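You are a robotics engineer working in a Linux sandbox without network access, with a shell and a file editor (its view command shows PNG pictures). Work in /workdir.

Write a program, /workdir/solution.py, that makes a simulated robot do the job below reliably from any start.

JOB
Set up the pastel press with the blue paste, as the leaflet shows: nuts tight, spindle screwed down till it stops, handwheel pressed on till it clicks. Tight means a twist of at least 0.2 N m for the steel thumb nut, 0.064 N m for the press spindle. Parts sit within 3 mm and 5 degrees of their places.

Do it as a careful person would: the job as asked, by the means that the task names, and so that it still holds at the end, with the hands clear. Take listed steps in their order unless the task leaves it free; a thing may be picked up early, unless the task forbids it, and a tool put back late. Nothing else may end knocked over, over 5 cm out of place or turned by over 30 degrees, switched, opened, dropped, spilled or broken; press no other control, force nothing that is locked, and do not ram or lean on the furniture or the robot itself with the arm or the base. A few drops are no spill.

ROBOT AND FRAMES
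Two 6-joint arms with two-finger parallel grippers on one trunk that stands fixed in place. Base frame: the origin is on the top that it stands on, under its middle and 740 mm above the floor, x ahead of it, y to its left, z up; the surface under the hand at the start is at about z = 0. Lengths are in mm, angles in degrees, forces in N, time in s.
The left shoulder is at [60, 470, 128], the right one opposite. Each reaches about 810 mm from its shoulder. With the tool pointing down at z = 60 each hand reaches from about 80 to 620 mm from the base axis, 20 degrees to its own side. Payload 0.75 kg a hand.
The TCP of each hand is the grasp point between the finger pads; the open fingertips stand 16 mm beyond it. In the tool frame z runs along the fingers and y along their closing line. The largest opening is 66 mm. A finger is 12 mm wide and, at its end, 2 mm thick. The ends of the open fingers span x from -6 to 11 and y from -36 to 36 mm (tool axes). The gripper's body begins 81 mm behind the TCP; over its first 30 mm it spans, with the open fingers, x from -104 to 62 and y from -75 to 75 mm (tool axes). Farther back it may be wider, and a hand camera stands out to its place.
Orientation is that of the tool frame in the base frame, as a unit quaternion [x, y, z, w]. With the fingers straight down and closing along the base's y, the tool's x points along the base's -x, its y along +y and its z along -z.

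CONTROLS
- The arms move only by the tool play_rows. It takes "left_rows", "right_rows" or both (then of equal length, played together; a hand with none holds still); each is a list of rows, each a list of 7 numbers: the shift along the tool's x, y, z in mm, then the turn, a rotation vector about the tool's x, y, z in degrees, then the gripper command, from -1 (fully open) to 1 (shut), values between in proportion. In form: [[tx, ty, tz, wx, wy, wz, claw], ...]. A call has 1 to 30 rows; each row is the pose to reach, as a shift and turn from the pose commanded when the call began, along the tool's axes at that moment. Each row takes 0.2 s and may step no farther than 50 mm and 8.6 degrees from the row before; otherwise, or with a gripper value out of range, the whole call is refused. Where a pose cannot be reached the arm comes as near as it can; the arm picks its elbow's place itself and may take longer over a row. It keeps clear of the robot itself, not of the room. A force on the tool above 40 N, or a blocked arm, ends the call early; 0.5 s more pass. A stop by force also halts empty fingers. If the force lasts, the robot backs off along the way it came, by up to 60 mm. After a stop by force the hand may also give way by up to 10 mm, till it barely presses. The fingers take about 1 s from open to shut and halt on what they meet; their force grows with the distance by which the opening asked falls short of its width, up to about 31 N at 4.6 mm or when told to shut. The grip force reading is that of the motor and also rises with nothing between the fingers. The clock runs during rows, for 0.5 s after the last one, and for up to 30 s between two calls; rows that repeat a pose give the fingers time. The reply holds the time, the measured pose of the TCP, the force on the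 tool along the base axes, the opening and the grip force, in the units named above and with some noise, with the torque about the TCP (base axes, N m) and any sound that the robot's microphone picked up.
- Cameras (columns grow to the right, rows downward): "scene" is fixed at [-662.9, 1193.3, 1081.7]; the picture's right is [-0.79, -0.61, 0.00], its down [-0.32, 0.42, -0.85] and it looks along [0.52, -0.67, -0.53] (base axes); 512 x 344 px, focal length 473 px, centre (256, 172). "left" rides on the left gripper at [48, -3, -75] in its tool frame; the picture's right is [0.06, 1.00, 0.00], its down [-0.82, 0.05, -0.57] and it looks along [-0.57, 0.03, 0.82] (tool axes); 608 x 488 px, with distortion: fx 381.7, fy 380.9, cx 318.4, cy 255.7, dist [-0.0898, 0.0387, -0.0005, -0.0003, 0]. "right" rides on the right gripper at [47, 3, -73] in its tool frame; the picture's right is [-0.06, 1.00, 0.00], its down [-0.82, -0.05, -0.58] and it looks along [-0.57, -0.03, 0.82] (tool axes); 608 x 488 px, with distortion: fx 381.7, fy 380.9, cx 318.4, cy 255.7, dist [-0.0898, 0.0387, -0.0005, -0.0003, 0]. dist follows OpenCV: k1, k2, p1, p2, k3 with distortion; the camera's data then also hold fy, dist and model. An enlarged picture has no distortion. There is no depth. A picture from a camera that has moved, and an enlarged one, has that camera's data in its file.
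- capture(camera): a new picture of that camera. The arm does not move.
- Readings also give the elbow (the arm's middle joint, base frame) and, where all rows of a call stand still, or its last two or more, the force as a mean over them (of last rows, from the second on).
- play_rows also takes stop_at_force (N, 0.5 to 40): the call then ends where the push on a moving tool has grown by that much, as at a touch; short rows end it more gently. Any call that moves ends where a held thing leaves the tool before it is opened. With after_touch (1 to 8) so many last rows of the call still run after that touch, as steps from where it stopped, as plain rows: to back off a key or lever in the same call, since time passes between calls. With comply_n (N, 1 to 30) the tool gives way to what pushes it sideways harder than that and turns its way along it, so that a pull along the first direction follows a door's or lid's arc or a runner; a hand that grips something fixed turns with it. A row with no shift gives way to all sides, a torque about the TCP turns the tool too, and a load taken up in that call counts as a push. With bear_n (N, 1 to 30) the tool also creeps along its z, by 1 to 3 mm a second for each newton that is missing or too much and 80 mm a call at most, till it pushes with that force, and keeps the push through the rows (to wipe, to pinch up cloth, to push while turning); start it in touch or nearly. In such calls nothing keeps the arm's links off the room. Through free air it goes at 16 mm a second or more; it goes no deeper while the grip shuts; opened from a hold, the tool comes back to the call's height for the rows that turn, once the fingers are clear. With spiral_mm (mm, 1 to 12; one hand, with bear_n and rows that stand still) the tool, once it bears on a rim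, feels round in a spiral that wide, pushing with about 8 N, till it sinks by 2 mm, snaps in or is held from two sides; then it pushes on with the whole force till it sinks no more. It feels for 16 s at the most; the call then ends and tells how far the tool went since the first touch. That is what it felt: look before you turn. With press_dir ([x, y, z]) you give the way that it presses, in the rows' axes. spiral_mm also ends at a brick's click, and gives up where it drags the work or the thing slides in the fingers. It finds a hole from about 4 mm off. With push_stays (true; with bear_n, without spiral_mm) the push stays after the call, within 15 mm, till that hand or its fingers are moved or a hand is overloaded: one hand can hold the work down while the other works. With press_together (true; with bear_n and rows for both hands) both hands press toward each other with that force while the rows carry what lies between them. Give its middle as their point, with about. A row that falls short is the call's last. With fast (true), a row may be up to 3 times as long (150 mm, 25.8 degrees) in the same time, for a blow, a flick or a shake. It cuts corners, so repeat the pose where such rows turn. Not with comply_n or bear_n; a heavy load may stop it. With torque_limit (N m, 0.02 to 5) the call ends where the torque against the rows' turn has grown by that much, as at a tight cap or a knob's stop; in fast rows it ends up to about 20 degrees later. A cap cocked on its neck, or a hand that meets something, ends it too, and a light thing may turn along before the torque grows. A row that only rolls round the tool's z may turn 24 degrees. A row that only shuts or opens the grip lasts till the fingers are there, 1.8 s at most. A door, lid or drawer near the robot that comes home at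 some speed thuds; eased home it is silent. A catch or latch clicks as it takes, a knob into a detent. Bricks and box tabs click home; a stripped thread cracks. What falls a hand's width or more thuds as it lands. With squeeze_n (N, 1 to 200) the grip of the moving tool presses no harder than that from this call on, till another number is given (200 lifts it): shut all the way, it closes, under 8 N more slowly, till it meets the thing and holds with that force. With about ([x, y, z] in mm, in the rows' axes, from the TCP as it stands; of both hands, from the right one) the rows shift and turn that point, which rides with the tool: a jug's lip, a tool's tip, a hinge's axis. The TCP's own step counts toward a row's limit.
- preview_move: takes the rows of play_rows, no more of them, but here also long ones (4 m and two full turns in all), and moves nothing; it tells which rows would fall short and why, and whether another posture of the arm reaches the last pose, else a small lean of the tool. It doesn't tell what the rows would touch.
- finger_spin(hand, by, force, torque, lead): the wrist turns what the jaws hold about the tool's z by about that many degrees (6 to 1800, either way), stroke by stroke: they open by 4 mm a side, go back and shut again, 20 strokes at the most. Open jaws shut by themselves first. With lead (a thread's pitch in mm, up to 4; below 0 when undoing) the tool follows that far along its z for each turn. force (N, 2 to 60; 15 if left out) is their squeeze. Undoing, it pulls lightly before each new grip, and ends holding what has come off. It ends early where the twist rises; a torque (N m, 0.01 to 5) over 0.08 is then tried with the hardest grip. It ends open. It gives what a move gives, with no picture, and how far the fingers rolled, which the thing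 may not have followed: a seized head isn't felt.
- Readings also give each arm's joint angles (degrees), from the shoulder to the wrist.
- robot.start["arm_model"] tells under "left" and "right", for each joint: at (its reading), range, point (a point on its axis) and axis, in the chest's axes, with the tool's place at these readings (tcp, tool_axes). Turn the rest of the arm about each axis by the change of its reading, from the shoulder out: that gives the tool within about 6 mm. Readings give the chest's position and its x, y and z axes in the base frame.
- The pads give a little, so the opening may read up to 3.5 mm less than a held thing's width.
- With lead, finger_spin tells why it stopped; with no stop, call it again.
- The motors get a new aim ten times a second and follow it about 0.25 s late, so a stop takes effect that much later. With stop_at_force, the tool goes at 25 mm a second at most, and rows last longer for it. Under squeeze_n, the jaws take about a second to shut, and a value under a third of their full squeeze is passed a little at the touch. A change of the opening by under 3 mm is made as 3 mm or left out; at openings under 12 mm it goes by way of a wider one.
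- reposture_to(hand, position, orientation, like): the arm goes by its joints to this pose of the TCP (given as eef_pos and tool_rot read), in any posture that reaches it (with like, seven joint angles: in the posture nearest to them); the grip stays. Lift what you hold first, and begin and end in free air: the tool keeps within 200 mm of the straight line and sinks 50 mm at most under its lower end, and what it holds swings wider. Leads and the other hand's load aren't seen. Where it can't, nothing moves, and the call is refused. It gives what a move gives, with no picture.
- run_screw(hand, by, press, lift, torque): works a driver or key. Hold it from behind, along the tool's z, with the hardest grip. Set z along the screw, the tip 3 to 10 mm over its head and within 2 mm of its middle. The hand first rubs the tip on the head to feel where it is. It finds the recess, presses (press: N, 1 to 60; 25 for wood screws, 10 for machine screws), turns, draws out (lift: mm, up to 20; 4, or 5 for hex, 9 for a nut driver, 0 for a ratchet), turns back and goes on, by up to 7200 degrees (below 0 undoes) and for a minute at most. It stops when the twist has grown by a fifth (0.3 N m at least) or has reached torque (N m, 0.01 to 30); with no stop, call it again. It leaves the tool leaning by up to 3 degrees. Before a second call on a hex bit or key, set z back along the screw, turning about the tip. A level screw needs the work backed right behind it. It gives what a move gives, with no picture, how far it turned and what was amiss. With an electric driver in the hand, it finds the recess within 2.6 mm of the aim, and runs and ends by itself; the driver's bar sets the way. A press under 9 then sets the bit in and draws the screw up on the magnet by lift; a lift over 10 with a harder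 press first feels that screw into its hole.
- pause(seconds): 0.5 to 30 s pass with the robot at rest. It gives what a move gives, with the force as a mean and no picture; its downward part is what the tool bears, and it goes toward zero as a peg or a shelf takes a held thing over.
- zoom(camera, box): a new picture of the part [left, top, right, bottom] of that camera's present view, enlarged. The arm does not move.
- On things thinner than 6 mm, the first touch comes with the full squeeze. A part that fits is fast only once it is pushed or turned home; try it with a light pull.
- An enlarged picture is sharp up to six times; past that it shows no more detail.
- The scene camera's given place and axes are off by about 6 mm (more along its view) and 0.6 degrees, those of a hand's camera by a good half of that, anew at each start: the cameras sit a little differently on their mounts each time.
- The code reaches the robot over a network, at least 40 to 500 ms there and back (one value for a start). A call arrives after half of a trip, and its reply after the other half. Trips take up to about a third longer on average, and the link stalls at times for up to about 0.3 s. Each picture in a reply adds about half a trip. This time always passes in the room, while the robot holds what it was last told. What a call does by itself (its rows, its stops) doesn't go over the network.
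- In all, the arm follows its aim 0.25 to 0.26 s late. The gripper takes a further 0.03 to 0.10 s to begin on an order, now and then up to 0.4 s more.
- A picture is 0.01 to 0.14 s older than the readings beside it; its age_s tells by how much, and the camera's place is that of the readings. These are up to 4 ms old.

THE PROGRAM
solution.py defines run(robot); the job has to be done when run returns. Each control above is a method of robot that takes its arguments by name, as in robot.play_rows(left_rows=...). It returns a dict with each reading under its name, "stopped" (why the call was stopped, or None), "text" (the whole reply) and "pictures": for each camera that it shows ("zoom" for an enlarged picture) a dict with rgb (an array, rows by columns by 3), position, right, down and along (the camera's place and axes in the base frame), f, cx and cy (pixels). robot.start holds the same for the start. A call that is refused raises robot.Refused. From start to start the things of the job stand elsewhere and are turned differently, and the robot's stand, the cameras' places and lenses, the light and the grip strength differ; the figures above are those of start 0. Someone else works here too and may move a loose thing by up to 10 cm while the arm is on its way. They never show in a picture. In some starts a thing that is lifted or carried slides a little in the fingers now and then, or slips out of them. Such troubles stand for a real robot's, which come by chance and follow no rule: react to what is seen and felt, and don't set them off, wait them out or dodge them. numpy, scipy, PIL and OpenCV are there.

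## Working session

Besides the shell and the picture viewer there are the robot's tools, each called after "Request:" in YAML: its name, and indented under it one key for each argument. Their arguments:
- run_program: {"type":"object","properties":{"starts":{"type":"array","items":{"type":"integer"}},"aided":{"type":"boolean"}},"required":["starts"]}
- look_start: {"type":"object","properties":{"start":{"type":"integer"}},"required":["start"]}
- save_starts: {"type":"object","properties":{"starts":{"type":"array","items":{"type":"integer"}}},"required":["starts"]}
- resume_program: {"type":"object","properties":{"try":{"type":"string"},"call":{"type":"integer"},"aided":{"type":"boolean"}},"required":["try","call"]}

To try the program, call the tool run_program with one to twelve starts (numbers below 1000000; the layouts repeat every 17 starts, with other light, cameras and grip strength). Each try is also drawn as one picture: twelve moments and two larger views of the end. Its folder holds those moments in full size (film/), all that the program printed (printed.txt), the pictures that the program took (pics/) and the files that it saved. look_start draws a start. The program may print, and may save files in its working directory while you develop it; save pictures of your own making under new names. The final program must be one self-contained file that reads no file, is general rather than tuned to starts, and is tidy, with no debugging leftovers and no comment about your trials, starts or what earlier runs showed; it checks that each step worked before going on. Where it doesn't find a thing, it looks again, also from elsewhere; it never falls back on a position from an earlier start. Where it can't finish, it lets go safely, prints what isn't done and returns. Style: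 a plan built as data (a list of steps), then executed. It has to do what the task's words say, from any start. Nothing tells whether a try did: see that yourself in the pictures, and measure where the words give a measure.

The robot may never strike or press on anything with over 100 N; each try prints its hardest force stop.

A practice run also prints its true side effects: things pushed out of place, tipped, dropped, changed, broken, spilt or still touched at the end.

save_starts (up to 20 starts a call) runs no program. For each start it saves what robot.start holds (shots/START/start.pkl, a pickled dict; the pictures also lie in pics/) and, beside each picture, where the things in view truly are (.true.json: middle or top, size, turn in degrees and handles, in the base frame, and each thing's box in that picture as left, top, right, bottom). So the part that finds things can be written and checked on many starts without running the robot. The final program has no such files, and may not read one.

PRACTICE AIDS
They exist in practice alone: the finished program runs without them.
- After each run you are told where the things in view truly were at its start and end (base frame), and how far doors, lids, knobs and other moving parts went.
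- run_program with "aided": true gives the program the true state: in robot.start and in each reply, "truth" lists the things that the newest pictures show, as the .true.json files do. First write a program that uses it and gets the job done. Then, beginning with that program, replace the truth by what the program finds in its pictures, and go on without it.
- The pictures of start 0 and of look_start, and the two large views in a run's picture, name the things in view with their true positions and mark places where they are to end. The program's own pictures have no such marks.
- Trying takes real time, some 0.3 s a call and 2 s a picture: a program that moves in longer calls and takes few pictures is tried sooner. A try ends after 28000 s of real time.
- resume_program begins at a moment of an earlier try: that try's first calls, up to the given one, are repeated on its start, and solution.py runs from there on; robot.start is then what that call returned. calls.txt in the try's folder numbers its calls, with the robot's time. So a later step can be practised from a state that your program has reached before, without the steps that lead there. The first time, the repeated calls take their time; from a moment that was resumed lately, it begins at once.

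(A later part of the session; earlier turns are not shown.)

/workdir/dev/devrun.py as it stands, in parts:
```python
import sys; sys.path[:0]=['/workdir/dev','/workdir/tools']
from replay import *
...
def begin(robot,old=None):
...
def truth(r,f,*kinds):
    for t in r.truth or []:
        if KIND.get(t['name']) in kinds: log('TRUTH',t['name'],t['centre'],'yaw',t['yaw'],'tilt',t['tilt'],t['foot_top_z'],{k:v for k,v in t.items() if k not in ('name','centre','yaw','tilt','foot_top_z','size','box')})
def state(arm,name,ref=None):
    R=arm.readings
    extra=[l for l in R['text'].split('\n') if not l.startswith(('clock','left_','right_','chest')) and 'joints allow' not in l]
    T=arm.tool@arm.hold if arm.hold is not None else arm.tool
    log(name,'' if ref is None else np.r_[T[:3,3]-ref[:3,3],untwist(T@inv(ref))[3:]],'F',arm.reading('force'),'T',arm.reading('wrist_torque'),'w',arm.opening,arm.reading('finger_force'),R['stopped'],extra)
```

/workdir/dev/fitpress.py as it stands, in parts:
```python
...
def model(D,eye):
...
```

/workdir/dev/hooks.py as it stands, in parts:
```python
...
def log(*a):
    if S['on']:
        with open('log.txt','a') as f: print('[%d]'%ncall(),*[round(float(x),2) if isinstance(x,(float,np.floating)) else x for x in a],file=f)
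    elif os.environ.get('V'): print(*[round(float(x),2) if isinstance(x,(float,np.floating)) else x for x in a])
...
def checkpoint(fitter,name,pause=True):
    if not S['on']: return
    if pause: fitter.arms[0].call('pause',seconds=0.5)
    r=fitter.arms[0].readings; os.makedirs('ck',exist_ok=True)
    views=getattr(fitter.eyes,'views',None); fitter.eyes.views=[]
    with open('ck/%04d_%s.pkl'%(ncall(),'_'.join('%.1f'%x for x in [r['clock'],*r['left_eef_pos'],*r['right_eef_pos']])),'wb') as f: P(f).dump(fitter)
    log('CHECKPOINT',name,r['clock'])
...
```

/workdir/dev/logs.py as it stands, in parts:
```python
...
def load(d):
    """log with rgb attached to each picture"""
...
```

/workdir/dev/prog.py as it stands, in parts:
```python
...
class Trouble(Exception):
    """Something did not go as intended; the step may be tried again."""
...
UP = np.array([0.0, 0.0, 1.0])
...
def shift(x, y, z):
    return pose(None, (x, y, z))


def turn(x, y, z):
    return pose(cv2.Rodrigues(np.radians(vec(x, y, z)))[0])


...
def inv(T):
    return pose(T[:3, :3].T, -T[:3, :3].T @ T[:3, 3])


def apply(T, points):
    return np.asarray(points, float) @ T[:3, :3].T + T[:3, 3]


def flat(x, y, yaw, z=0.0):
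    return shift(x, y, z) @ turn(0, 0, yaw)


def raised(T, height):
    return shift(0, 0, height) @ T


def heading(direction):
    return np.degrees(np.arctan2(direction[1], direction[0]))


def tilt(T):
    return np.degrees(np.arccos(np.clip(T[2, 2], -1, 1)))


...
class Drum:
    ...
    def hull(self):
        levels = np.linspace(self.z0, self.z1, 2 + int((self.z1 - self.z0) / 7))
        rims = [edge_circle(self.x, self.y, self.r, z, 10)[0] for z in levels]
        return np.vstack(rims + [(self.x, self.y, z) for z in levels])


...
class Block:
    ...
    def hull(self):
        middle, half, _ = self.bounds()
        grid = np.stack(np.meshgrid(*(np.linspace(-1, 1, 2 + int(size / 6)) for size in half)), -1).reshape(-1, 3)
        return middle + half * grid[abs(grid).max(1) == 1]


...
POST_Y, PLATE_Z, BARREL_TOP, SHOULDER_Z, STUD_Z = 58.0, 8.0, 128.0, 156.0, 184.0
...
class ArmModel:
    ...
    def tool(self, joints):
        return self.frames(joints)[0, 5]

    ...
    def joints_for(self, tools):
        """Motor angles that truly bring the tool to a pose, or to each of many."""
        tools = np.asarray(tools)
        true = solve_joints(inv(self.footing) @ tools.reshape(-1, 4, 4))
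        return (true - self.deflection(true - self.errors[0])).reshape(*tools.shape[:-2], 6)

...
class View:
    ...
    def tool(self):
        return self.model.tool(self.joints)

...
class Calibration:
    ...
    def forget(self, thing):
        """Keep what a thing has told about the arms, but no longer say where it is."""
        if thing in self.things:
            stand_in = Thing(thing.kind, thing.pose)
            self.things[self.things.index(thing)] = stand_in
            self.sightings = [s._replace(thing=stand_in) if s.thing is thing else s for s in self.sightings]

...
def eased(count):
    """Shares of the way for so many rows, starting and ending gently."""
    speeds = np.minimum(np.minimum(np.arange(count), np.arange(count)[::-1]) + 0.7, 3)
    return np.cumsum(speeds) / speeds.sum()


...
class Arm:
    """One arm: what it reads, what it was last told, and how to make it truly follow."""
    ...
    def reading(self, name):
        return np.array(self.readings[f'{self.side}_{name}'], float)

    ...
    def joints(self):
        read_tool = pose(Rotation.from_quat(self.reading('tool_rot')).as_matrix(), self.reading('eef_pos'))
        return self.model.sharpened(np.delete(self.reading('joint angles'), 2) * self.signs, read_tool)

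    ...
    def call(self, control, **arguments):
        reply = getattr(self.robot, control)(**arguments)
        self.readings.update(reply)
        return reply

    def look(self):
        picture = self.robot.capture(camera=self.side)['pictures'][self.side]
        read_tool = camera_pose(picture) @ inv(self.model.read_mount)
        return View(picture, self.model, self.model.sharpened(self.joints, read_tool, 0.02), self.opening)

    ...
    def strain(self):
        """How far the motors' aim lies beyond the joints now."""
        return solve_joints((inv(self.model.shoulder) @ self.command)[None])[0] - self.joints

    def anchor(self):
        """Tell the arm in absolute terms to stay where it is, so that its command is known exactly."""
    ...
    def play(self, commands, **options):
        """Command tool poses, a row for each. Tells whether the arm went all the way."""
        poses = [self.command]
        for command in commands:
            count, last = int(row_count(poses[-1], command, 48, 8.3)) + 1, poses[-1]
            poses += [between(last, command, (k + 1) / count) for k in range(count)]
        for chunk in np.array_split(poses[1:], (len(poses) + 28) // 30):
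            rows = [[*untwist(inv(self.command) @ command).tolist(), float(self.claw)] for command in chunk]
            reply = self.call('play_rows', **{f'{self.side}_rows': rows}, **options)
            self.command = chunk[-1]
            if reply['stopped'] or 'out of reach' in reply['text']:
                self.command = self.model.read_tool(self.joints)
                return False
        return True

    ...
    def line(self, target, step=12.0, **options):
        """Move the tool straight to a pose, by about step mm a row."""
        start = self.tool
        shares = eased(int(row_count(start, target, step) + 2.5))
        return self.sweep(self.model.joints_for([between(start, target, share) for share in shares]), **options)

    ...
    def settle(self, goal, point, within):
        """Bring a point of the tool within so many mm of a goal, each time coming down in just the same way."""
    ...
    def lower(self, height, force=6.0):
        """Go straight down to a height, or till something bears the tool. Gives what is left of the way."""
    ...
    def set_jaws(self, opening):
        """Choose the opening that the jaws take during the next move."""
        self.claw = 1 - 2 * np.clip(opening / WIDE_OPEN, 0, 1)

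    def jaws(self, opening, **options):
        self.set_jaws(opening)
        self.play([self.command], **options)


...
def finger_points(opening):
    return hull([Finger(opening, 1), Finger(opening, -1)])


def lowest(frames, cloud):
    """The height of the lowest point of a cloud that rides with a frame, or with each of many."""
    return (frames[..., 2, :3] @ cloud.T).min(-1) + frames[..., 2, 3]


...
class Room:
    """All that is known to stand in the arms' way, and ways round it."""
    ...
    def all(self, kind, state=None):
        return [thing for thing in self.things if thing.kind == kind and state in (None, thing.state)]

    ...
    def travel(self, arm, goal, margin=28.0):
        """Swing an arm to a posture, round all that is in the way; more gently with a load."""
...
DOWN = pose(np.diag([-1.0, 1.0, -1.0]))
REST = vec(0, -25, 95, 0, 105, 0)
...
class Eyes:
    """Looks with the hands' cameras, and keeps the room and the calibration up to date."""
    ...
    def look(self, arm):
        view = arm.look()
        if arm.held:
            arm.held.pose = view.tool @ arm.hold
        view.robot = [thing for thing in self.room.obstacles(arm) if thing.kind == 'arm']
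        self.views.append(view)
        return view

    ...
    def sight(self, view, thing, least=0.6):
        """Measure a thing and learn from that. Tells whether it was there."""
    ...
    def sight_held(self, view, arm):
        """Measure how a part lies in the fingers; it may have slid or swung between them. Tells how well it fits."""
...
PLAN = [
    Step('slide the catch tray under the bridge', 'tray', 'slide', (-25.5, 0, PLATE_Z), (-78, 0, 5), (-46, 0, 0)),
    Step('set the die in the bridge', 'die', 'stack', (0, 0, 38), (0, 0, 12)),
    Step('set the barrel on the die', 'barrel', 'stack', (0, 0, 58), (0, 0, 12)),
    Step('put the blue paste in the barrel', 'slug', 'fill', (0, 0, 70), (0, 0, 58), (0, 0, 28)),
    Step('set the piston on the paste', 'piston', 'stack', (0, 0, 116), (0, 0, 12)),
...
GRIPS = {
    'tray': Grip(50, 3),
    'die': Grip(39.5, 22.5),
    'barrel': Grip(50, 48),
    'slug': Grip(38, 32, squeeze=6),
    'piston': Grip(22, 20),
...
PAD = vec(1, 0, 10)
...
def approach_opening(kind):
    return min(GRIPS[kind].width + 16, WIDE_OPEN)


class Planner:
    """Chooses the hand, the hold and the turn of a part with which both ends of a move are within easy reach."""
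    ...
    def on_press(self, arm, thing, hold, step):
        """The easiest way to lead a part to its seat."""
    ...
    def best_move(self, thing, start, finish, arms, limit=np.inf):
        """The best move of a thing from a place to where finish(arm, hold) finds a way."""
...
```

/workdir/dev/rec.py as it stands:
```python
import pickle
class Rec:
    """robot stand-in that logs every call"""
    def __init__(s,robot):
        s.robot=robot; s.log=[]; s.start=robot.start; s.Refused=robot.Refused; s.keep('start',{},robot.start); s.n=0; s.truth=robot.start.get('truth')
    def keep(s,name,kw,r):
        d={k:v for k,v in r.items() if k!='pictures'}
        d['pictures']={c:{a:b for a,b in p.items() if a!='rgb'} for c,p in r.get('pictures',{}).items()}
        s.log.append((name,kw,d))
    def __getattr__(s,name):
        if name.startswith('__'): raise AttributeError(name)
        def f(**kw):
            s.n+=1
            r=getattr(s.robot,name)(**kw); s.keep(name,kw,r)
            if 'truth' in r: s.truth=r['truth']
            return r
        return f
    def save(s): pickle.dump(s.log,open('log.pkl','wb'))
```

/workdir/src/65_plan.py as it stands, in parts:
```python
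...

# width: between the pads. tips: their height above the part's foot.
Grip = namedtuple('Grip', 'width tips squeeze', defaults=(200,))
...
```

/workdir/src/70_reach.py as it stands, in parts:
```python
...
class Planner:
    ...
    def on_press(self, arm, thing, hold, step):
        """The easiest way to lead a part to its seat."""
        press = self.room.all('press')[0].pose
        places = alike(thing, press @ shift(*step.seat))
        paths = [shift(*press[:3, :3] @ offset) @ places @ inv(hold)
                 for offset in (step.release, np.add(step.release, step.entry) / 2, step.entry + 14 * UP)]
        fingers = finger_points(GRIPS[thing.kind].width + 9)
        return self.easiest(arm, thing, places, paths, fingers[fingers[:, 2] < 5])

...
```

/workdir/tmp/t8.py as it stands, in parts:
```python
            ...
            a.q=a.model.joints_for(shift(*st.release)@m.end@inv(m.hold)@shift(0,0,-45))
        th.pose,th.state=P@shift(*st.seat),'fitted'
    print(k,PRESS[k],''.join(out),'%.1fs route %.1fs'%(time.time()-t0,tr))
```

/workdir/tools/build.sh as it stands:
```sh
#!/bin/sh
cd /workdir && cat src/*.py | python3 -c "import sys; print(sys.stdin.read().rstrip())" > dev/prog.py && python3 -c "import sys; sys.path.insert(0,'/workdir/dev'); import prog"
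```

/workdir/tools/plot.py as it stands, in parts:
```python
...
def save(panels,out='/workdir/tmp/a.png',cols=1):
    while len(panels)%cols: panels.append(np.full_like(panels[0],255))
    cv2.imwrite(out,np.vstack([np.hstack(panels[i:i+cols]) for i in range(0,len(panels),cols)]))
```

View /workdir/start0/pics/000_scene.png

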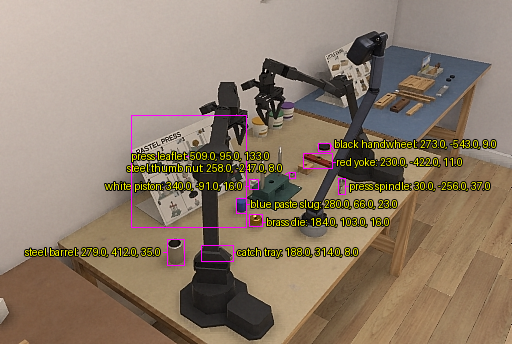

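```bash
cd /workdir && cat > src/80_work.py <<'EOF'
# ---------------------------------------------------------------- doing the work

class Fitter:
    """Carries out the steps of the plan."""

    def __init__(self, robot):
        readings = dict(robot.start)
        self.arms = [Arm(side, robot, readings) for side in ('left', 'right')]
        self.room = Room(self.arms)
        self.eyes = Eyes(self.arms, self.room)
        self.planner = Planner(self.room)
        self.fitted = {}

    def make_way_for(self, arm):
        for other in self.arms:
            if other is not arm and abs(other.joints - REST).max() > 8:
                self.room.travel(other, REST)

    def take(self, arm, thing, hold, place):
        """Grip a thing, looking at it again on the way, and lift it."""
        grip, grasp = GRIPS[thing.kind], inv(thing.pose) @ place @ inv(hold)
        above = top(thing) - lowest(thing.pose @ grasp, finger_points(0)) + 4
        self.make_way_for(arm)
        arm.set_jaws(approach_opening(thing.kind))
        self.room.travel(arm, arm.model.joints_for(thing.pose @ grasp @ shift(0, 0, -90)))
        self.confirm(arm, thing)
        arm.line(raised(thing.pose @ grasp, above + 20), learning=1.0)
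        arm.line(raised(thing.pose @ grasp, above), learning=1.0)
        self.confirm(arm, thing)
        arm.settle(apply(raised(thing.pose @ grasp, above), PAD), PAD, 1.3)
        gap = arm.lower((thing.pose @ grasp)[2, 3])
        slip = apply(inv(arm.tool) @ thing.pose @ grasp, PAD) - PAD
        log('at grasp', gap, slip, arm.reading('force'))  #D
        arm.jaws(0, squeeze_n=grip.squeeze)
        log('gripped', arm.opening, arm.reading('finger_force'), arm.reading('force'), arm.readings['stopped'], apply(inv(arm.tool) @ thing.pose @ grasp, PAD) - PAD)  #D
        if abs(arm.opening + 1.5 - grip.width) > 4:
            raise Trouble(f'the {thing.kind} was not gripped')
        self.eyes.calibration.forget(thing)
        arm.held, arm.hold, thing.state = thing, shift(*slip * (1, 0, 1)) @ hold, 'held'
        arm.line(raised(arm.tool, 35), 10)
        log('lifted', arm.opening, arm.reading('force'), arm.readings['stopped'])  #D

    def confirm(self, arm, thing):
        if not self.eyes.sight(self.eyes.look(arm), thing, 0.5):
            raise Trouble(f'the {thing.kind} is no longer where it was')

    def bring(self, arm, step):
        """Carry the held part to just above its entry. Gives its pose in the seat."""
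        press = self.eyes.press
        seat = inv(press.pose) @ self.planner.on_press(arm, arm.held, arm.hold, step).place
        entry = shift(*step.entry) @ seat
        self.room.travel(arm, arm.model.joints_for(press.pose @ raised(entry, 30) @ inv(arm.hold)))
        arm.line(press.pose @ raised(entry, 16) @ inv(arm.hold), learning=1.0)
        view = self.eyes.look(arm)
        self.eyes.sight_held(view, arm)
        self.eyes.sight(view, press)
        arm.line(press.pose @ raised(entry, 3) @ inv(arm.hold), 5, learning=1.0)
        arm.settle((press.pose @ raised(entry, 3))[:3, 3], arm.hold[:3, 3], 0.5)
        return press.pose @ seat


def top(thing):
    return apply(thing.pose, hull(thing.solids))[:, 2].max()


EOF
sh tools/build.sh
cat > solution.py <<'EOF'
import sys; sys.path.insert(0,'/workdir/dev')
from devrun import *
def run(robot):
    r,f=begin(robot)
    try:
        y=f.room.all('yoke')[0]; y.pose=raised(y.pose,-8)
        for a in f.arms: a.anchor()
        step=PLAN[6]
        th=f.room.all(step.kind,'loose')[0]
        m=f.planner.best_move(th,th.pose,lambda a,h:f.planner.on_press(a,th,h,step),f.arms); arm=m.arm
        log('STEP',step.kind,arm.side,m.cost,180-tilt(m.hold))
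        f.take(arm,th,m.hold,m.start)
        seat=f.bring(arm,step)
        def rep(n):
            state(arm,n,seat); f.eyes.look(arm); r.truth=[t for t in r.truth if t['centre'][2]>100]; truth(r,f,'nut')
        rep('brought')
        gap=arm.lower((raised(seat,12)@inv(arm.hold))[2,3],5); rep('lowered %.1f'%gap)
        arm.jaws(36); rep('open')
        arm.held=None; th.state='fitted'; th.pose=raised(seat,16)
        T=shift(*seat[:3,3]+(0,0,16+3.5+16))@turn(0,0,heading(arm.tool[:3,0])+180)@DOWN
        arm.line(raised(arm.tool,25)); rep('left')
        arm.line(raised(T,35)); arm.line(raised(T,15)); arm.settle(T[:3,3]+15*UP,(0,0,0),.6); arm.lower(T[2,3]); arm.hold=inv(T)@raised(seat,16); rep('upright'); log(arm.joints)
        f.seat=seat
        checkpoint(f,'upright')
        for by in (90,360,720,1440,1440):
            arm.call('finger_spin',hand=arm.side,by=by,lead=2,force=15,torque=0.3); rep('spin %d'%by); log(arm.joints,arm.readings['clock'])
    except Exception: log(traceback.format_exc())
    finally: r.save()
EOF
```

```text
(no output)
```

Request:
resume_program:
  try: "019_start3"
  call: 214
  aided: true

```text
start 3: the program ran to its end; ended at 716 s after 45 calls; force stops 0; side effects: none; picture: runs/023_start3/film.png
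truly, at the start (base frame, mm): catch tray middle [137.0, 252.0, 8.0], turned -53.0 degrees; brass die middle [189.0, 129.0, 16.0], turned 46.0 degrees; steel barrel middle [287.0, 160.0, 35.0], turned -122.0 degrees; blue paste slug middle [409.0, 13.0, 23.0], turned 131.0 degrees; white piston middle [403.0, 175.0, 16.0], turned 123.0 degrees; red yoke middle [546.0, -236.0, 11.0], turned 61.0 degrees; steel thumb nut middle [422.0, -103.0, 8.0], turned 39.0 degrees; steel thumb nut middle [351.0, -339.0, 8.0], turned 120.0 degrees; press spindle middle [240.0, -235.0, 37.0], turned 68.0 degrees; press leaflet middle [604.0, 204.0, 133.0], turned -93.0 degrees
truly, at the end (base frame, mm): catch tray middle [285.0, -51.0, 16.0], turned 90.0 degrees; brass die middle [309.0, -50.0, 54.0], turned 55.0 degrees; steel barrel middle [310.0, -50.0, 93.0], turned 34.0 degrees; white piston middle [310.0, -50.0, 132.0], turned 75.0 degrees; red yoke middle [308.0, -49.0, 159.0], turned 0.0 degrees; steel thumb nut middle [310.0, -108.0, 178.0], turned -13.0 degrees; steel thumb nut middle [351.0, -339.0, 8.0], turned 120.0 degrees; black handwheel middle [171.0, -293.0, 9.0], turned 6.0 degrees; press leaflet middle [604.0, 204.0, 133.0], turned -93.0 degrees
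```

```bash
cd /workdir; cut -c1-420 runs/023_start3/log.txt
```

```text
[214] restored /workdir/runs/019_start3/ck/0214_378.7_283.4_469.7_330.9_306.8_-47.4_224.5.pkl 12.02
[216] STEP nut right 10.4 10.0
[216] route [0, np.int32(22), np.int32(27), np.int32(1)] 14 21.95 [225.2  235.27 156.57 106.63] [37.84 37.88]
[218] sight nut 0.99 90 [ 0.04 -0.05  1.39  0.   -0.02 -0.  ]
[221] sight nut 0.92 143 [-0.47  0.11  1.44 -0.   -0.03 -0.  ]
[221]    settle [0.69 2.16 6.13]
[222]    settle [-1.58  0.48 -1.65]
[223]    settle [-0.58 -0.24  0.05]
[223]    lower 15.55 [ 419.63 -103.72] [2.6 1.8 2. ]
[224]    lower 10.08 [ 420.14 -103.47] [1.1 1.6 0.9]
[225]    lower 3.83 [ 420.57 -103.32] [2.2 1.  1.6]
[226]    lower -0.22 [ 421.09 -103.34] [1.  1.2 1.3]
[226] at grasp -0.22 [ 0.94 -0.17 -0.07] [1.  1.2 1.3]
[227] gripped 25.5 32.6 [ 2.3  3.7 11. ] None [ 0.83 -0.23 -1.28]
[228] lifted 25.5 [-1.6 -0.3 -3. ] None
[228] route [0, np.int32(17), np.int32(10), np.int32(1)] 23 19.3 [ 52.88 163.17 233.31 232.07] [25.02 30.  ]
[231] held nut 0.9 166 [-0.03 -0.08 -2.15  0.01  0.01  0.  ] slid 0.94 [ 0.1  -0.06 -2.33  0.05  0.45  0.01]
[231] sight press 0.98 221 [ 0.17 -0.02  0.35  0.04 -0.1  -0.03]
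[232]    settle [-0.64 -0.31  0.26]
[233]    settle [-1.9   0.76  3.6 ]
[234]    settle [-0.58  0.29 -0.16]
[234] brought [-0.58  0.29 24.84  0.59 -0.1   0.08] F [2.8 5.6 2. ] T [-0.1   0.05 -0.01] w 25.5 33.2 None []
[235] TRUTH steel thumb nut [309.0, -107.0, 193.0] yaw 87.0 tilt 0 [186.0, 201.0] {}
[235]    lower 12.87 [ 306.91 -105.13] [2.8 5.6 2. ]
[236]    lower 4.85 [ 307.28 -105.58] [3.7 5.5 3.7]
[237]    lower 4.77 [ 307.13 -105.76] [5.4 7.1 6.6]
[237] lowered 4.8 [-0.23 -0.18 16.7   1.14 -0.55  0.07] F [5.4 7.1 6.6] T [-0.14  0.07 -0.01] w 25.5 32.9 None []
[238] TRUTH steel thumb nut [310.0, -108.0, 185.0] yaw 88.0 tilt 0 [177.0, 193.0] {}
[239] open [-0.42 -1.11 15.04  0.97 -0.39 -0.05] F [ 0.2 -0.4 -1.6] T [ 0.11 -0.03  0.02] w 36.4 0.1 None []
[240] TRUTH steel thumb nut [310.0, -108.0, 185.0] yaw 88.0 tilt 0 [178.0, 193.0] {}
[241] left [-0.9  -1.92 40.91  0.67 -0.27 -0.15] F [-3.4 -6.  -3.7] T [ 0.05 -0.06  0.02] w 36.4 0.1 None []
[242] TRUTH steel thumb nut [310.0, -108.0, 185.0] yaw 88.0 tilt 0 [178.0, 193.0] {}
[244]    settle [-0.17 -0.3   1.08]
[244]    lower 16.08 [ 305.25 -107.99] [4.  5.5 2.2]
[245]    lower 9.98 [ 305.41 -107.54] [3.7 5.2 1.7]
[246]    lower 2.7 [ 305.33 -107.82] [3.4 5.4 1.7]
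[247]    lower -0.05 [ 305.27 -108.03] [4.  5.2 1.9]
[247] upright [-0.13 -0.27 15.95  0.23 -0.04  0.06] F [4.  5.2 1.9] T [-0.1   0.07 -0.02] w 36.4 0.0 None []
[248] TRUTH steel thumb nut [310.0, -108.0, 185.0] yaw 88.0 tilt 0 [178.0, 193.0] {}
[248] [56.08 15.41 75.53 -0.13 87.71  5.51]
[249] CHECKPOINT upright 431.4
[250] spin 90 [ -1.44  -0.84  16.27   0.38  -0.02 -89.59] F [2.6 2.  0.4] T [0.02 0.05 0.  ] w 40.6 0.0 None ['fingers rolled: 90.0', 'strokes: 2']
[251] TRUTH steel thumb nut [310.0, -108.0, 185.0] yaw 0.0 tilt 0 [178.0, 193.0] {}
[251] [56.27 15.06 75.98 -0.31 87.49 95.36] 439.2
[252] spin 360 [   0.15   -0.31   10.27    1.08    0.24 -146.49] F [-0.3 -0.6 -1.3] T [ 0.09  0.02 -0.01] w 60.6 0.0 None ['fingers rolled: 360.0', 'strokes: 5']
[253] TRUTH steel thumb nut [310.0, -108.0, 184.0] yaw 5.0 tilt 0 [176.0, 191.0] {}
[253] [ 56.28  15.05  77.14  -0.6   85.93 152.31] 497.9
[254] spin 720 [   0.09   -0.53    5.03    0.61    0.24 -153.18] F [2.3 3.  0.8] T [-0.1   0.03  0.  ] w 65.8 0.0 None ['fingers rolled: 720.0', 'strokes: 5']
[255] TRUTH steel thumb nut [310.0, -108.0, 181.0] yaw 8.0 tilt 0 [174.0, 189.0] {}
[255] [ 56.17  15.29  77.79  -0.4   85.33 158.88] 571.8
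[256] spin 1440 [   0.     -0.82    0.28    0.41   -0.17 -144.64] F [ 0.4 -0.5 -0.6] T [0.   0.03 0.01] w 40.9 0.0 None ['fingers rolled: 688.0', 'strokes: 6']
[257] TRUTH steel thumb nut [310.0, -108.0, 179.0] yaw 39.0 tilt 0 [171.0, 186.0] {}
[257] [ 56.22  15.51  78.38  -0.52  84.8  150.4 ] 637.1
[258] spin 1440 [  0.95   0.     0.78   0.24  -0.56 -45.8 ] F [0.9 0.8 1.1] T [-0.05  0.08  0.  ] w 65.5 0.1 the twist at the wrist rose to the torque asked for ['fingers rolled: 436.0', 'strokes: 5', 'stopped: the twist at the wrist rose to the torque asked for']
[259] TRUTH steel thumb nut [310.0, -108.0, 178.0] yaw -13.0 tilt 0 [170.0, 185.0] {}
[259] [56.27 15.62 78.13 -0.72 84.78 51.62] 715.4
```

```bash
cd /workdir && ls runs/023_start3/pics | grep png | tr '\n' ' '; python3 - <<'EOF'
import pickle
L=pickle.load(open('/workdir/runs/023_start3/log.pkl','rb'))
for n,kw,r in L:
    if n=='finger_spin': print(kw, {k:v for k,v in r.items() if not k.startswith(('left','chest','text','truth'))}); 
print(L[-2][2]['text'])
for t in L[-1][2]['truth']: print(t)
EOF
cat tools/mont.py; rm -f tmp/a.png; python3 tools/mont.py tmp/a.png 3 1.0 $(ls runs/023_start3/pics/*.png | tail -6)
```

```text
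257_right.png 260_right.png 271_right.png 275_right.png 279_right.png 281_right.png 283_right.png 289_right.png 292_right.png 295_right.png 298_right.png 301_right.png 304_right.png {'hand': 'right', 'by': 90, 'lead': 2, 'force': 15, 'torque': 0.3} {'stopped': None, 'clock': 439.2, 'right_eef_pos': [305.5, -104.2, 197.2], 'right_tool_rot': [0.335, 0.942, 0.012, 0.006], 'right_force': [2.6, 2.0, 0.4], 'right_mean force': [1.28, 1.41, -1.02], 'right_wrist_torque': [0.02, 0.05, 0.0], 'right_width': 40.6, 'right_finger_force': 0.0, 'right_joint angles': [56.3, 15.1, 0.0, 76.0, -0.3, 87.5, 95.3], 'right_elbow': [135.0, -357.1, 401.9], 'fingers rolled': 90.0, 'strokes': 2, 'pictures': {}}
{'hand': 'right', 'by': 360, 'lead': 2, 'force': 15, 'torque': 0.3} {'stopped': None, 'clock': 497.9, 'right_eef_pos': [307.0, -103.7, 191.2], 'right_tool_rot': [0.743, 0.669, 0.017, 0.001], 'right_force': [-0.3, -0.6, -1.3], 'right_mean force': [-0.01, 0.07, -0.93], 'right_wrist_torque': [0.09, 0.02, -0.01], 'right_width': 60.6, 'right_finger_force': 0.0, 'right_joint angles': [56.3, 15.0, 0.0, 77.1, -0.6, 85.9, 152.3], 'right_elbow': [135.0, -357.1, 401.9], 'fingers rolled': 360.0, 'strokes': 5, 'pictures': {}}
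{'hand': 'right', 'by': 720, 'lead': 2, 'force': 15, 'torque': 0.3} {'stopped': None, 'clock': 571.8, 'right_eef_pos': [307.1, -103.9, 186.0], 'right_tool_rot': [0.781, 0.625, 0.014, -0.001], 'right_force': [2.3, 3.0, 0.8], 'right_mean force': [1.93, 3.21, 1.84], 'right_wrist_torque': [-0.1, 0.03, 0.0], 'right_width': 65.8, 'right_finger_force': 0.0, 'right_joint angles': [56.2, 15.3, 0.0, 77.8, -0.4, 85.3, 158.9], 'right_elbow': [136.0, -356.1, 402.0], 'fingers rolled': 720.0, 'strokes': 5, 'pictures': {}}
{'hand': 'right', 'by': 1440, 'lead': 2, 'force': 15, 'torque': 0.3} {'stopped': None, 'clock': 637.1, 'right_eef_pos': [307.0, -104.0, 181.2], 'right_tool_rot': [0.732, 0.681, 0.012, 0.002], 'right_force': [0.4, -0.5, -0.6], 'right_mean force': [0.16, -0.14, 0.13], 'right_wrist_torque': [0.0, 0.03, 0.01], 'right_width': 40.9, 'right_finger_force': 0.0, 'right_joint angles': [56.2, 15.5, 0.0, 78.4, -0.5, 84.8, 150.4], 'right_elbow': [137.1, -356.0, 401.0], 'fingers rolled': 688.0, 'strokes': 6, 'pictures': {}}
{'hand': 'right', 'by': 1440, 'lead': 2, 'force': 15, 'torque': 0.3} {'stopped': 'the twist at the wrist rose to the torque asked for', 'clock': 715.4, 'right_eef_pos': [307.8, -103.3, 181.6], 'right_tool_rot': [-0.041, 0.999, 0.007, 0.013], 'right_force': [0.9, 0.8, 1.1], 'right_mean force': [1.22, 2.1, 1.55], 'right_wrist_torque': [-0.05, 0.08, 0.0], 'right_width': 65.5, 'right_finger_force': 0.1, 'right_joint angles': [56.3, 15.6, 0.0, 78.1, -0.7, 84.8, 51.6], 'right_elbow': [137.0, -355.0, 401.0], 'fingers rolled': 436.0, 'strokes': 5, 'pictures': {}}
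clock: 715.4
left_eef_pos: [282.9, 469.1, 333.9]
left_tool_rot: [0.002, 0.998, -0.003, 0.058]
left_force: [-0.2, 0.4, 0.2]
left_mean force: [-0.13, 0.03, -0.13]
left_wrist_torque: [0.01, 0.01, 0.02]
left_width: 31.5
left_finger_force: 0.1
left_joint angles: [0.0, -26.4, 0.0, 95.1, 0.3, 104.7, -0.2]
left_elbow: [-19.9, 470.2, 422.9]
right_eef_pos: [307.8, -103.3, 181.6]
right_tool_rot: [-0.041, 0.999, 0.007, 0.013]
right_force: [0.9, 0.8, 1.1]
right_mean force: [1.22, 2.1, 1.55]
right_wrist_torque: [-0.05, 0.08, 0.0]
right_width: 65.5
right_finger_force: 0.1
right_joint angles: [56.3, 15.6, 0.0, 78.1, -0.7, 84.8, 51.6]
right_elbow: [137.0, -355.0, 401.0]
chest position: [0.0, -0.1, 128.1]
chest axes: [[1.0, 0.0, 0.0], [0.0, 1.0, 0.0], [0.0, 0.0, 1.0]]
fingers rolled: 436.0
strokes: 5
stopped: the twist at the wrist rose to the torque asked for
{'name': 'catch tray', 'centre': [285.0, -51.0, 16.0], 'size': [51.0, 110.0, 16.0], 'yaw': 90.0, 'tilt': 0, 'foot_top_z': [8.0, 24.0]}
{'name': 'brass die', 'centre': [309.0, -50.0, 54.0], 'size': [50.0, 50.0, 32.0], 'yaw': 55.0, 'tilt': 0, 'foot_top_z': [38.0, 70.0]}
{'name': 'steel barrel', 'centre': [310.0, -50.0, 93.0], 'size': [50.0, 50.0, 70.0], 'yaw': 34.0, 'tilt': 0, 'foot_top_z': [58.0, 128.0]}
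{'name': 'blue paste slug', 'centre': [309.0, -50.0, 93.0], 'size': [38.0, 38.0, 46.0], 'yaw': 141.0, 'tilt': 0, 'foot_top_z': [70.0, 116.0]}
{'name': 'white piston', 'centre': [310.0, -50.0, 132.0], 'size': [39.0, 39.0, 32.0], 'yaw': 75.0, 'tilt': 0, 'foot_top_z': [116.0, 148.0]}
{'name': 'red yoke', 'centre': [308.0, -49.0, 159.0], 'size': [150.0, 34.0, 22.0], 'yaw': 0.0, 'tilt': 0, 'foot_top_z': [148.0, 170.0]}
{'name': 'steel thumb nut', 'centre': [310.0, -108.0, 178.0], 'size': [27.0, 27.0, 15.0], 'yaw': -13.0, 'tilt': 0, 'foot_top_z': [170.0, 185.0]}
{'name': 'steel thumb nut', 'centre': [351.0, -339.0, 8.0], 'size': [27.0, 27.0, 15.0], 'yaw': 120.0, 'tilt': 0, 'foot_top_z': [0.0, 15.0]}
{'name': 'black handwheel', 'centre': [171.0, -293.0, 9.0], 'size': [58.0, 58.0, 18.0], 'yaw': 6.0, 'tilt': 0, 'foot_top_z': [0.0, 18.0]}
{'name': 'press leaflet', 'centre': [604.0, 204.0, 133.0], 'size': [420.0, 193.0, 265.0], 'yaw': -93.0, 'tilt': 0, 'foot_top_z': [0.0, 265.0]}
import sys, cv2, numpy as np
# usage: mont.py out cols scale files...
out,cols,sc=sys.argv[1],int(sys.argv[2]),float(sys.argv[3])
ims=[]
for f in sys.argv[4:]:
    rot=f.endswith(':r')
    if rot: f=f[:-2]
    im=cv2.imread(f)
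    if rot: im=im[::-1,::-1].copy()
    im=cv2.resize(im,None,fx=sc,fy=sc,interpolation=cv2.INTER_AREA if sc<1 else cv2.INTER_CUBIC)
    cv2.putText(im,'/'.join(f.split('/')[-3:]).replace('pics/',''),(3,12),0,0.4,(0,0,255),1)
    ims.append(im)
h=max(i.shape[0] for i in ims); w=max(i.shape[1] for i in ims)
rows=(len(ims)+cols-1)//cols
M=np.zeros((rows*h,cols*w,3),np.uint8)
for k,i in enumerate(ims):
    M[k//cols*h:k//cols*h+i.shape[0],k%cols*w:k%cols*w+i.shape[1]]=i
cv2.imwrite(out,M)
```

View /workdir/tmp/a.png

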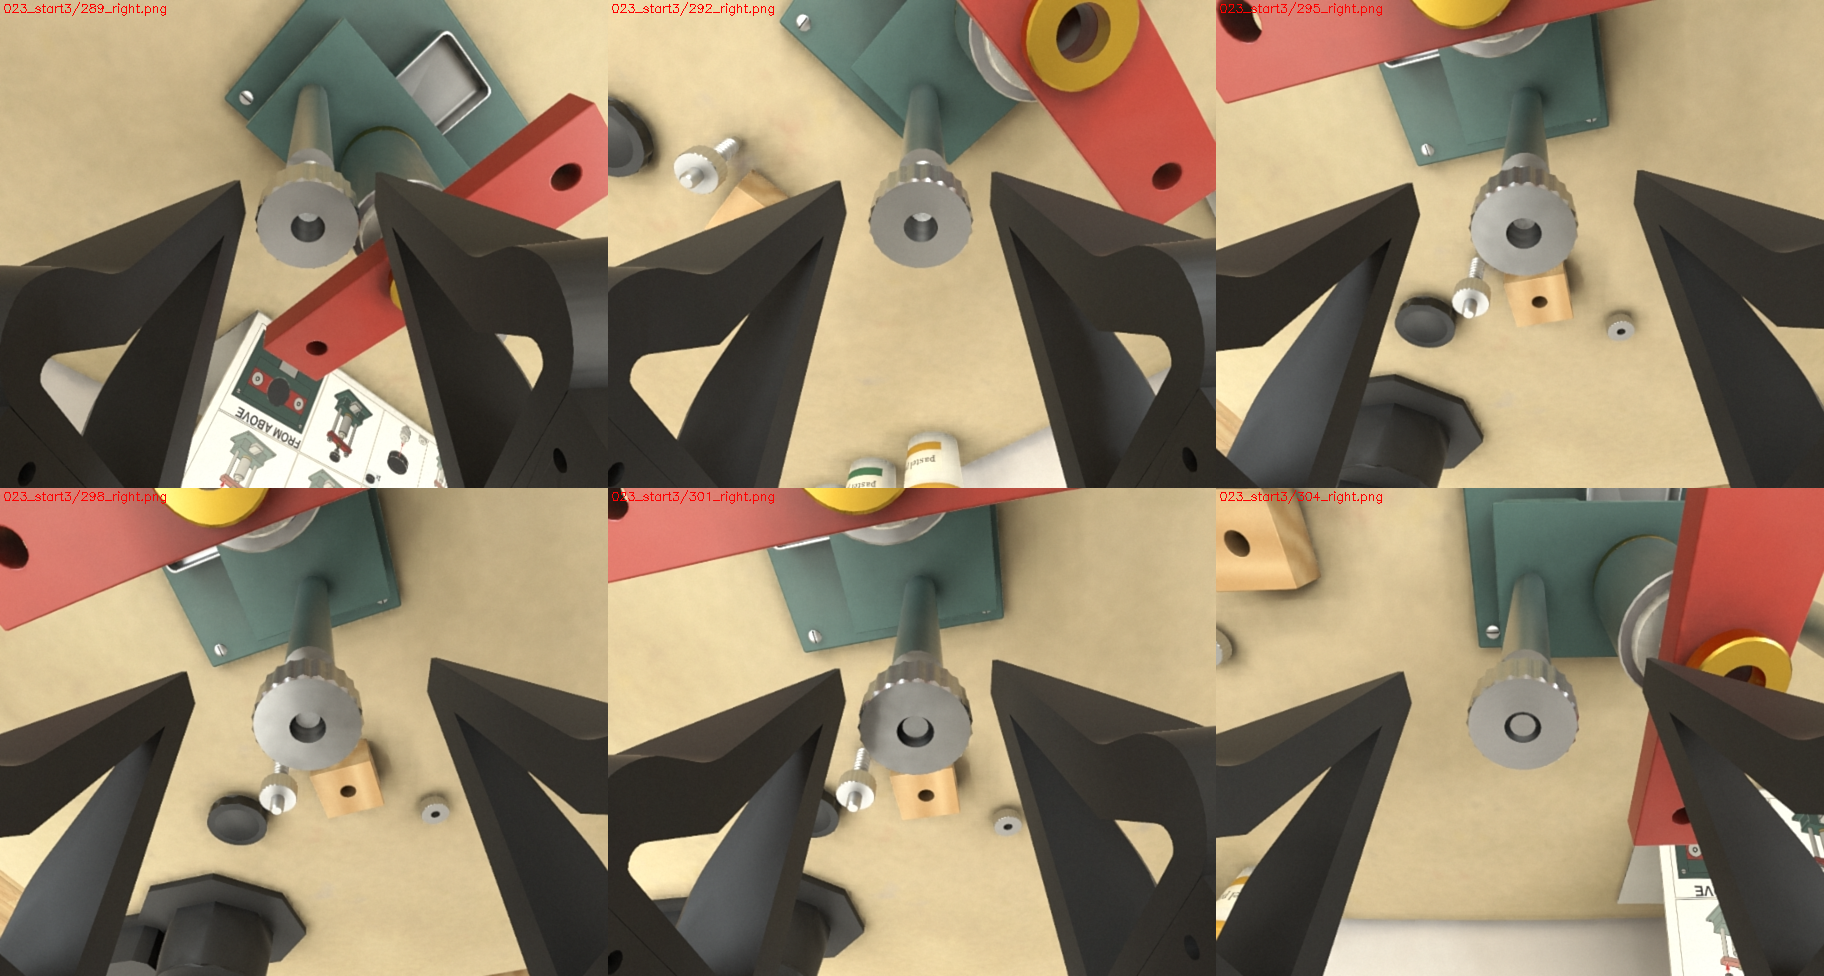

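```bash
cd /workdir && python3 - <<'EOF'
import re
s=open('src/65_plan.py').read()
a=s.index('# seat:'); b=s.index('# width:')
s=s[:a]+'''# seat: the pose in which the part ends, in the press's frame. Counted from there, the hand that brings the
# part leads it from entry to release.
Step = namedtuple('Step', 'title kind action seat entry release', defaults=[(0, 0, 0)])
PLAN = [
    Step('slide the catch tray under the bridge', 'tray', 'slide', shift(-25.5, 0, PLATE_Z), (-78, 0, 5), (-46, 0, 0)),
    Step('set the die in the bridge', 'die', 'stack', shift(0, 0, 38), (0, 0, 12)),
    Step('set the barrel on the die', 'barrel', 'stack', shift(0, 0, 58), (0, 0, 12)),
    Step('put the blue paste in the barrel', 'slug', 'fill', shift(0, 0, 70), (0, 0, 58), (0, 0, 28)),
    Step('set the piston on the paste', 'piston', 'stack', shift(0, 0, 116), (0, 0, 12)),
    Step('set the yoke on the posts', 'yoke', 'stack', flat(0, 0, 90, SHOULDER_Z), (0, 0, 28)),
    Step('tighten the right thumb nut', 'nut', 'screw', shift(0, -POST_Y, 170), (0, 0, 14), (0, 0, 8)),
    Step('tighten the left thumb nut', 'nut', 'screw', shift(0, POST_Y, 170), (0, 0, 14), (0, 0, 8)),
    Step('screw the spindle down', 'spindle', 'screw', shift(0, 0, 148), (0, 0, 30), (0, 0, 20)),
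    Step('press the handwheel on', 'handwheel', 'snap', shift(0, 0, 208), (0, 0, 13)),
]

'''+s[b:]
open('src/65_plan.py','w').write(s)
s=open('src/70_reach.py').read()
s=s.replace("press @ shift(*step.seat)","press @ step.seat")
open('src/70_reach.py','w').write(s)
s=open('tmp/t8.py').read()
s=s.replace("P@shift(*st.seat)","P@st.seat")
open('tmp/t8.py','w').write(s)
EOF
sh tools/build.sh
cat > solution.py <<'EOF'
import sys; sys.path.insert(0,'/workdir/dev')
from devrun import *
def roll(arm,angle,sink=0,step=23,first=True,**o):
    sh=([0] if first else [])+list(eased(int(abs(angle)/step+3.3)))
    rows=[[0,0,float(sink*s),0,0,float(angle*s),float(arm.claw)] for s in sh]
    try: rep=arm.call('play_rows',**{arm.side+'_rows':rows},**o)
    except arm.robot.Refused as e:
        log('refused',e); rows=[[0,0,0]+x[3:] for x in rows]; rows.append([0,0,sink]+rows[-1][3:]); rep=arm.call('play_rows',**{arm.side+'_rows':rows},**o)
    arm.command=arm.command@shift(0,0,sink)@turn(0,0,angle)
def run(robot):
    r,f=begin(robot)
    try:
        for a in f.arms: a.anchor()
        for step in PLAN[5:7]:
            th=f.room.all(step.kind,'loose')[0]
            m=f.planner.best_move(th,th.pose,lambda a,h:f.planner.on_press(a,th,h,step),f.arms); arm=m.arm
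            log('STEP',step.kind,arm.side,m.cost,180-tilt(m.hold))
            f.take(arm,th,m.hold,m.start)
            seat=f.bring(arm,step)
            def rep(n,look=True):
                state(arm,n,seat)
                if look: f.eyes.look(arm); r.truth=[t for t in r.truth if t['centre'][2]>100]; truth(r,f,step.kind)
            rep('brought')
            gap=arm.lower((raised(seat,step.release[2]-1)@inv(arm.hold))[2,3],6); rep('lowered %.1f'%gap)
            arm.jaws(GRIPS[step.kind].width+9); rep('open',False)
            arm.held=None; th.state='fitted'; th.pose=raised(seat,step.release[2])
            arm.line(raised(arm.tool,25)); rep('left')
            f.seat=seat; checkpoint(f,'set '+step.kind)
        T=shift(*seat[:3,3]+(0,0,8+3.5+16))@turn(0,0,heading(arm.tool[:3,0])+180+arm.joints[5]+140)@DOWN
        f.room.travel(arm,arm.model.joints_for(raised(T,35)),15); arm.line(raised(T,15)); arm.settle(T[:3,3]+15*UP,(0,0,0),.6); arm.lower(T[2,3]); arm.hold=inv(T)@raised(seat,8); rep('upright'); log(arm.joints)
        checkpoint(f,'upright')
        for k in range(10):
            arm.set_jaws(0); roll(arm,280,1.0*(k<8),squeeze_n=10); rep('stroke %d'%k,k%2); log(arm.strain(),arm.readings['clock'])
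            arm.set_jaws(35); roll(arm,-280); rep('back',False)
        checkpoint(f,'run down')
        arm.jaws(0,squeeze_n=200)
        for k in range(14):
            roll(arm,4,first=False); rep('tighten %d'%k,k%3==1); log(arm.strain())
        arm.jaws(36); rep('open')
    except Exception: log(traceback.format_exc())
    finally: r.save()
EOF
(python3 tmp/t8.py 0 1 2 3 4 5 6 7 8 9 10 11 12 13 14 15 16 > tmp/t8.out 2>&1 &)
```

```text
(no output)
```

Request:
resume_program:
  try: "019_start3"
  call: 193
  aided: true

```text
start 3: the program ran to its end; ended at 548 s after 118 calls; force stops 1, the hardest at 40 N; side effects: none; picture: runs/024_start3/film.png
truly, at the start (base frame, mm): catch tray middle [137.0, 252.0, 8.0], turned -53.0 degrees; brass die middle [189.0, 129.0, 16.0], turned 46.0 degrees; steel barrel middle [287.0, 160.0, 35.0], turned -122.0 degrees; blue paste slug middle [409.0, 13.0, 23.0], turned 131.0 degrees; white piston middle [403.0, 175.0, 16.0], turned 123.0 degrees; red yoke middle [546.0, -236.0, 11.0], turned 61.0 degrees; steel thumb nut middle [422.0, -103.0, 8.0], turned 39.0 degrees; steel thumb nut middle [351.0, -339.0, 8.0], turned 120.0 degrees; press spindle middle [240.0, -235.0, 37.0], turned 68.0 degrees; press leaflet middle [604.0, 204.0, 133.0], turned -93.0 degrees
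truly, at the end (base frame, mm): catch tray middle [285.0, -51.0, 16.0], turned 90.0 degrees; brass die middle [309.0, -50.0, 54.0], turned 55.0 degrees; steel barrel middle [310.0, -50.0, 93.0], turned 34.0 degrees; white piston middle [310.0, -50.0, 132.0], turned 75.0 degrees; red yoke middle [309.0, -51.0, 167.0], turned 90.0 degrees; steel thumb nut middle [310.0, -108.0, 178.0], turned -21.0 degrees; steel thumb nut middle [351.0, -339.0, 8.0], turned 120.0 degrees; black handwheel middle [171.0, -293.0, 9.0], turned 6.0 degrees; press leaflet middle [604.0, 204.0, 133.0], turned -93.0 degrees
```

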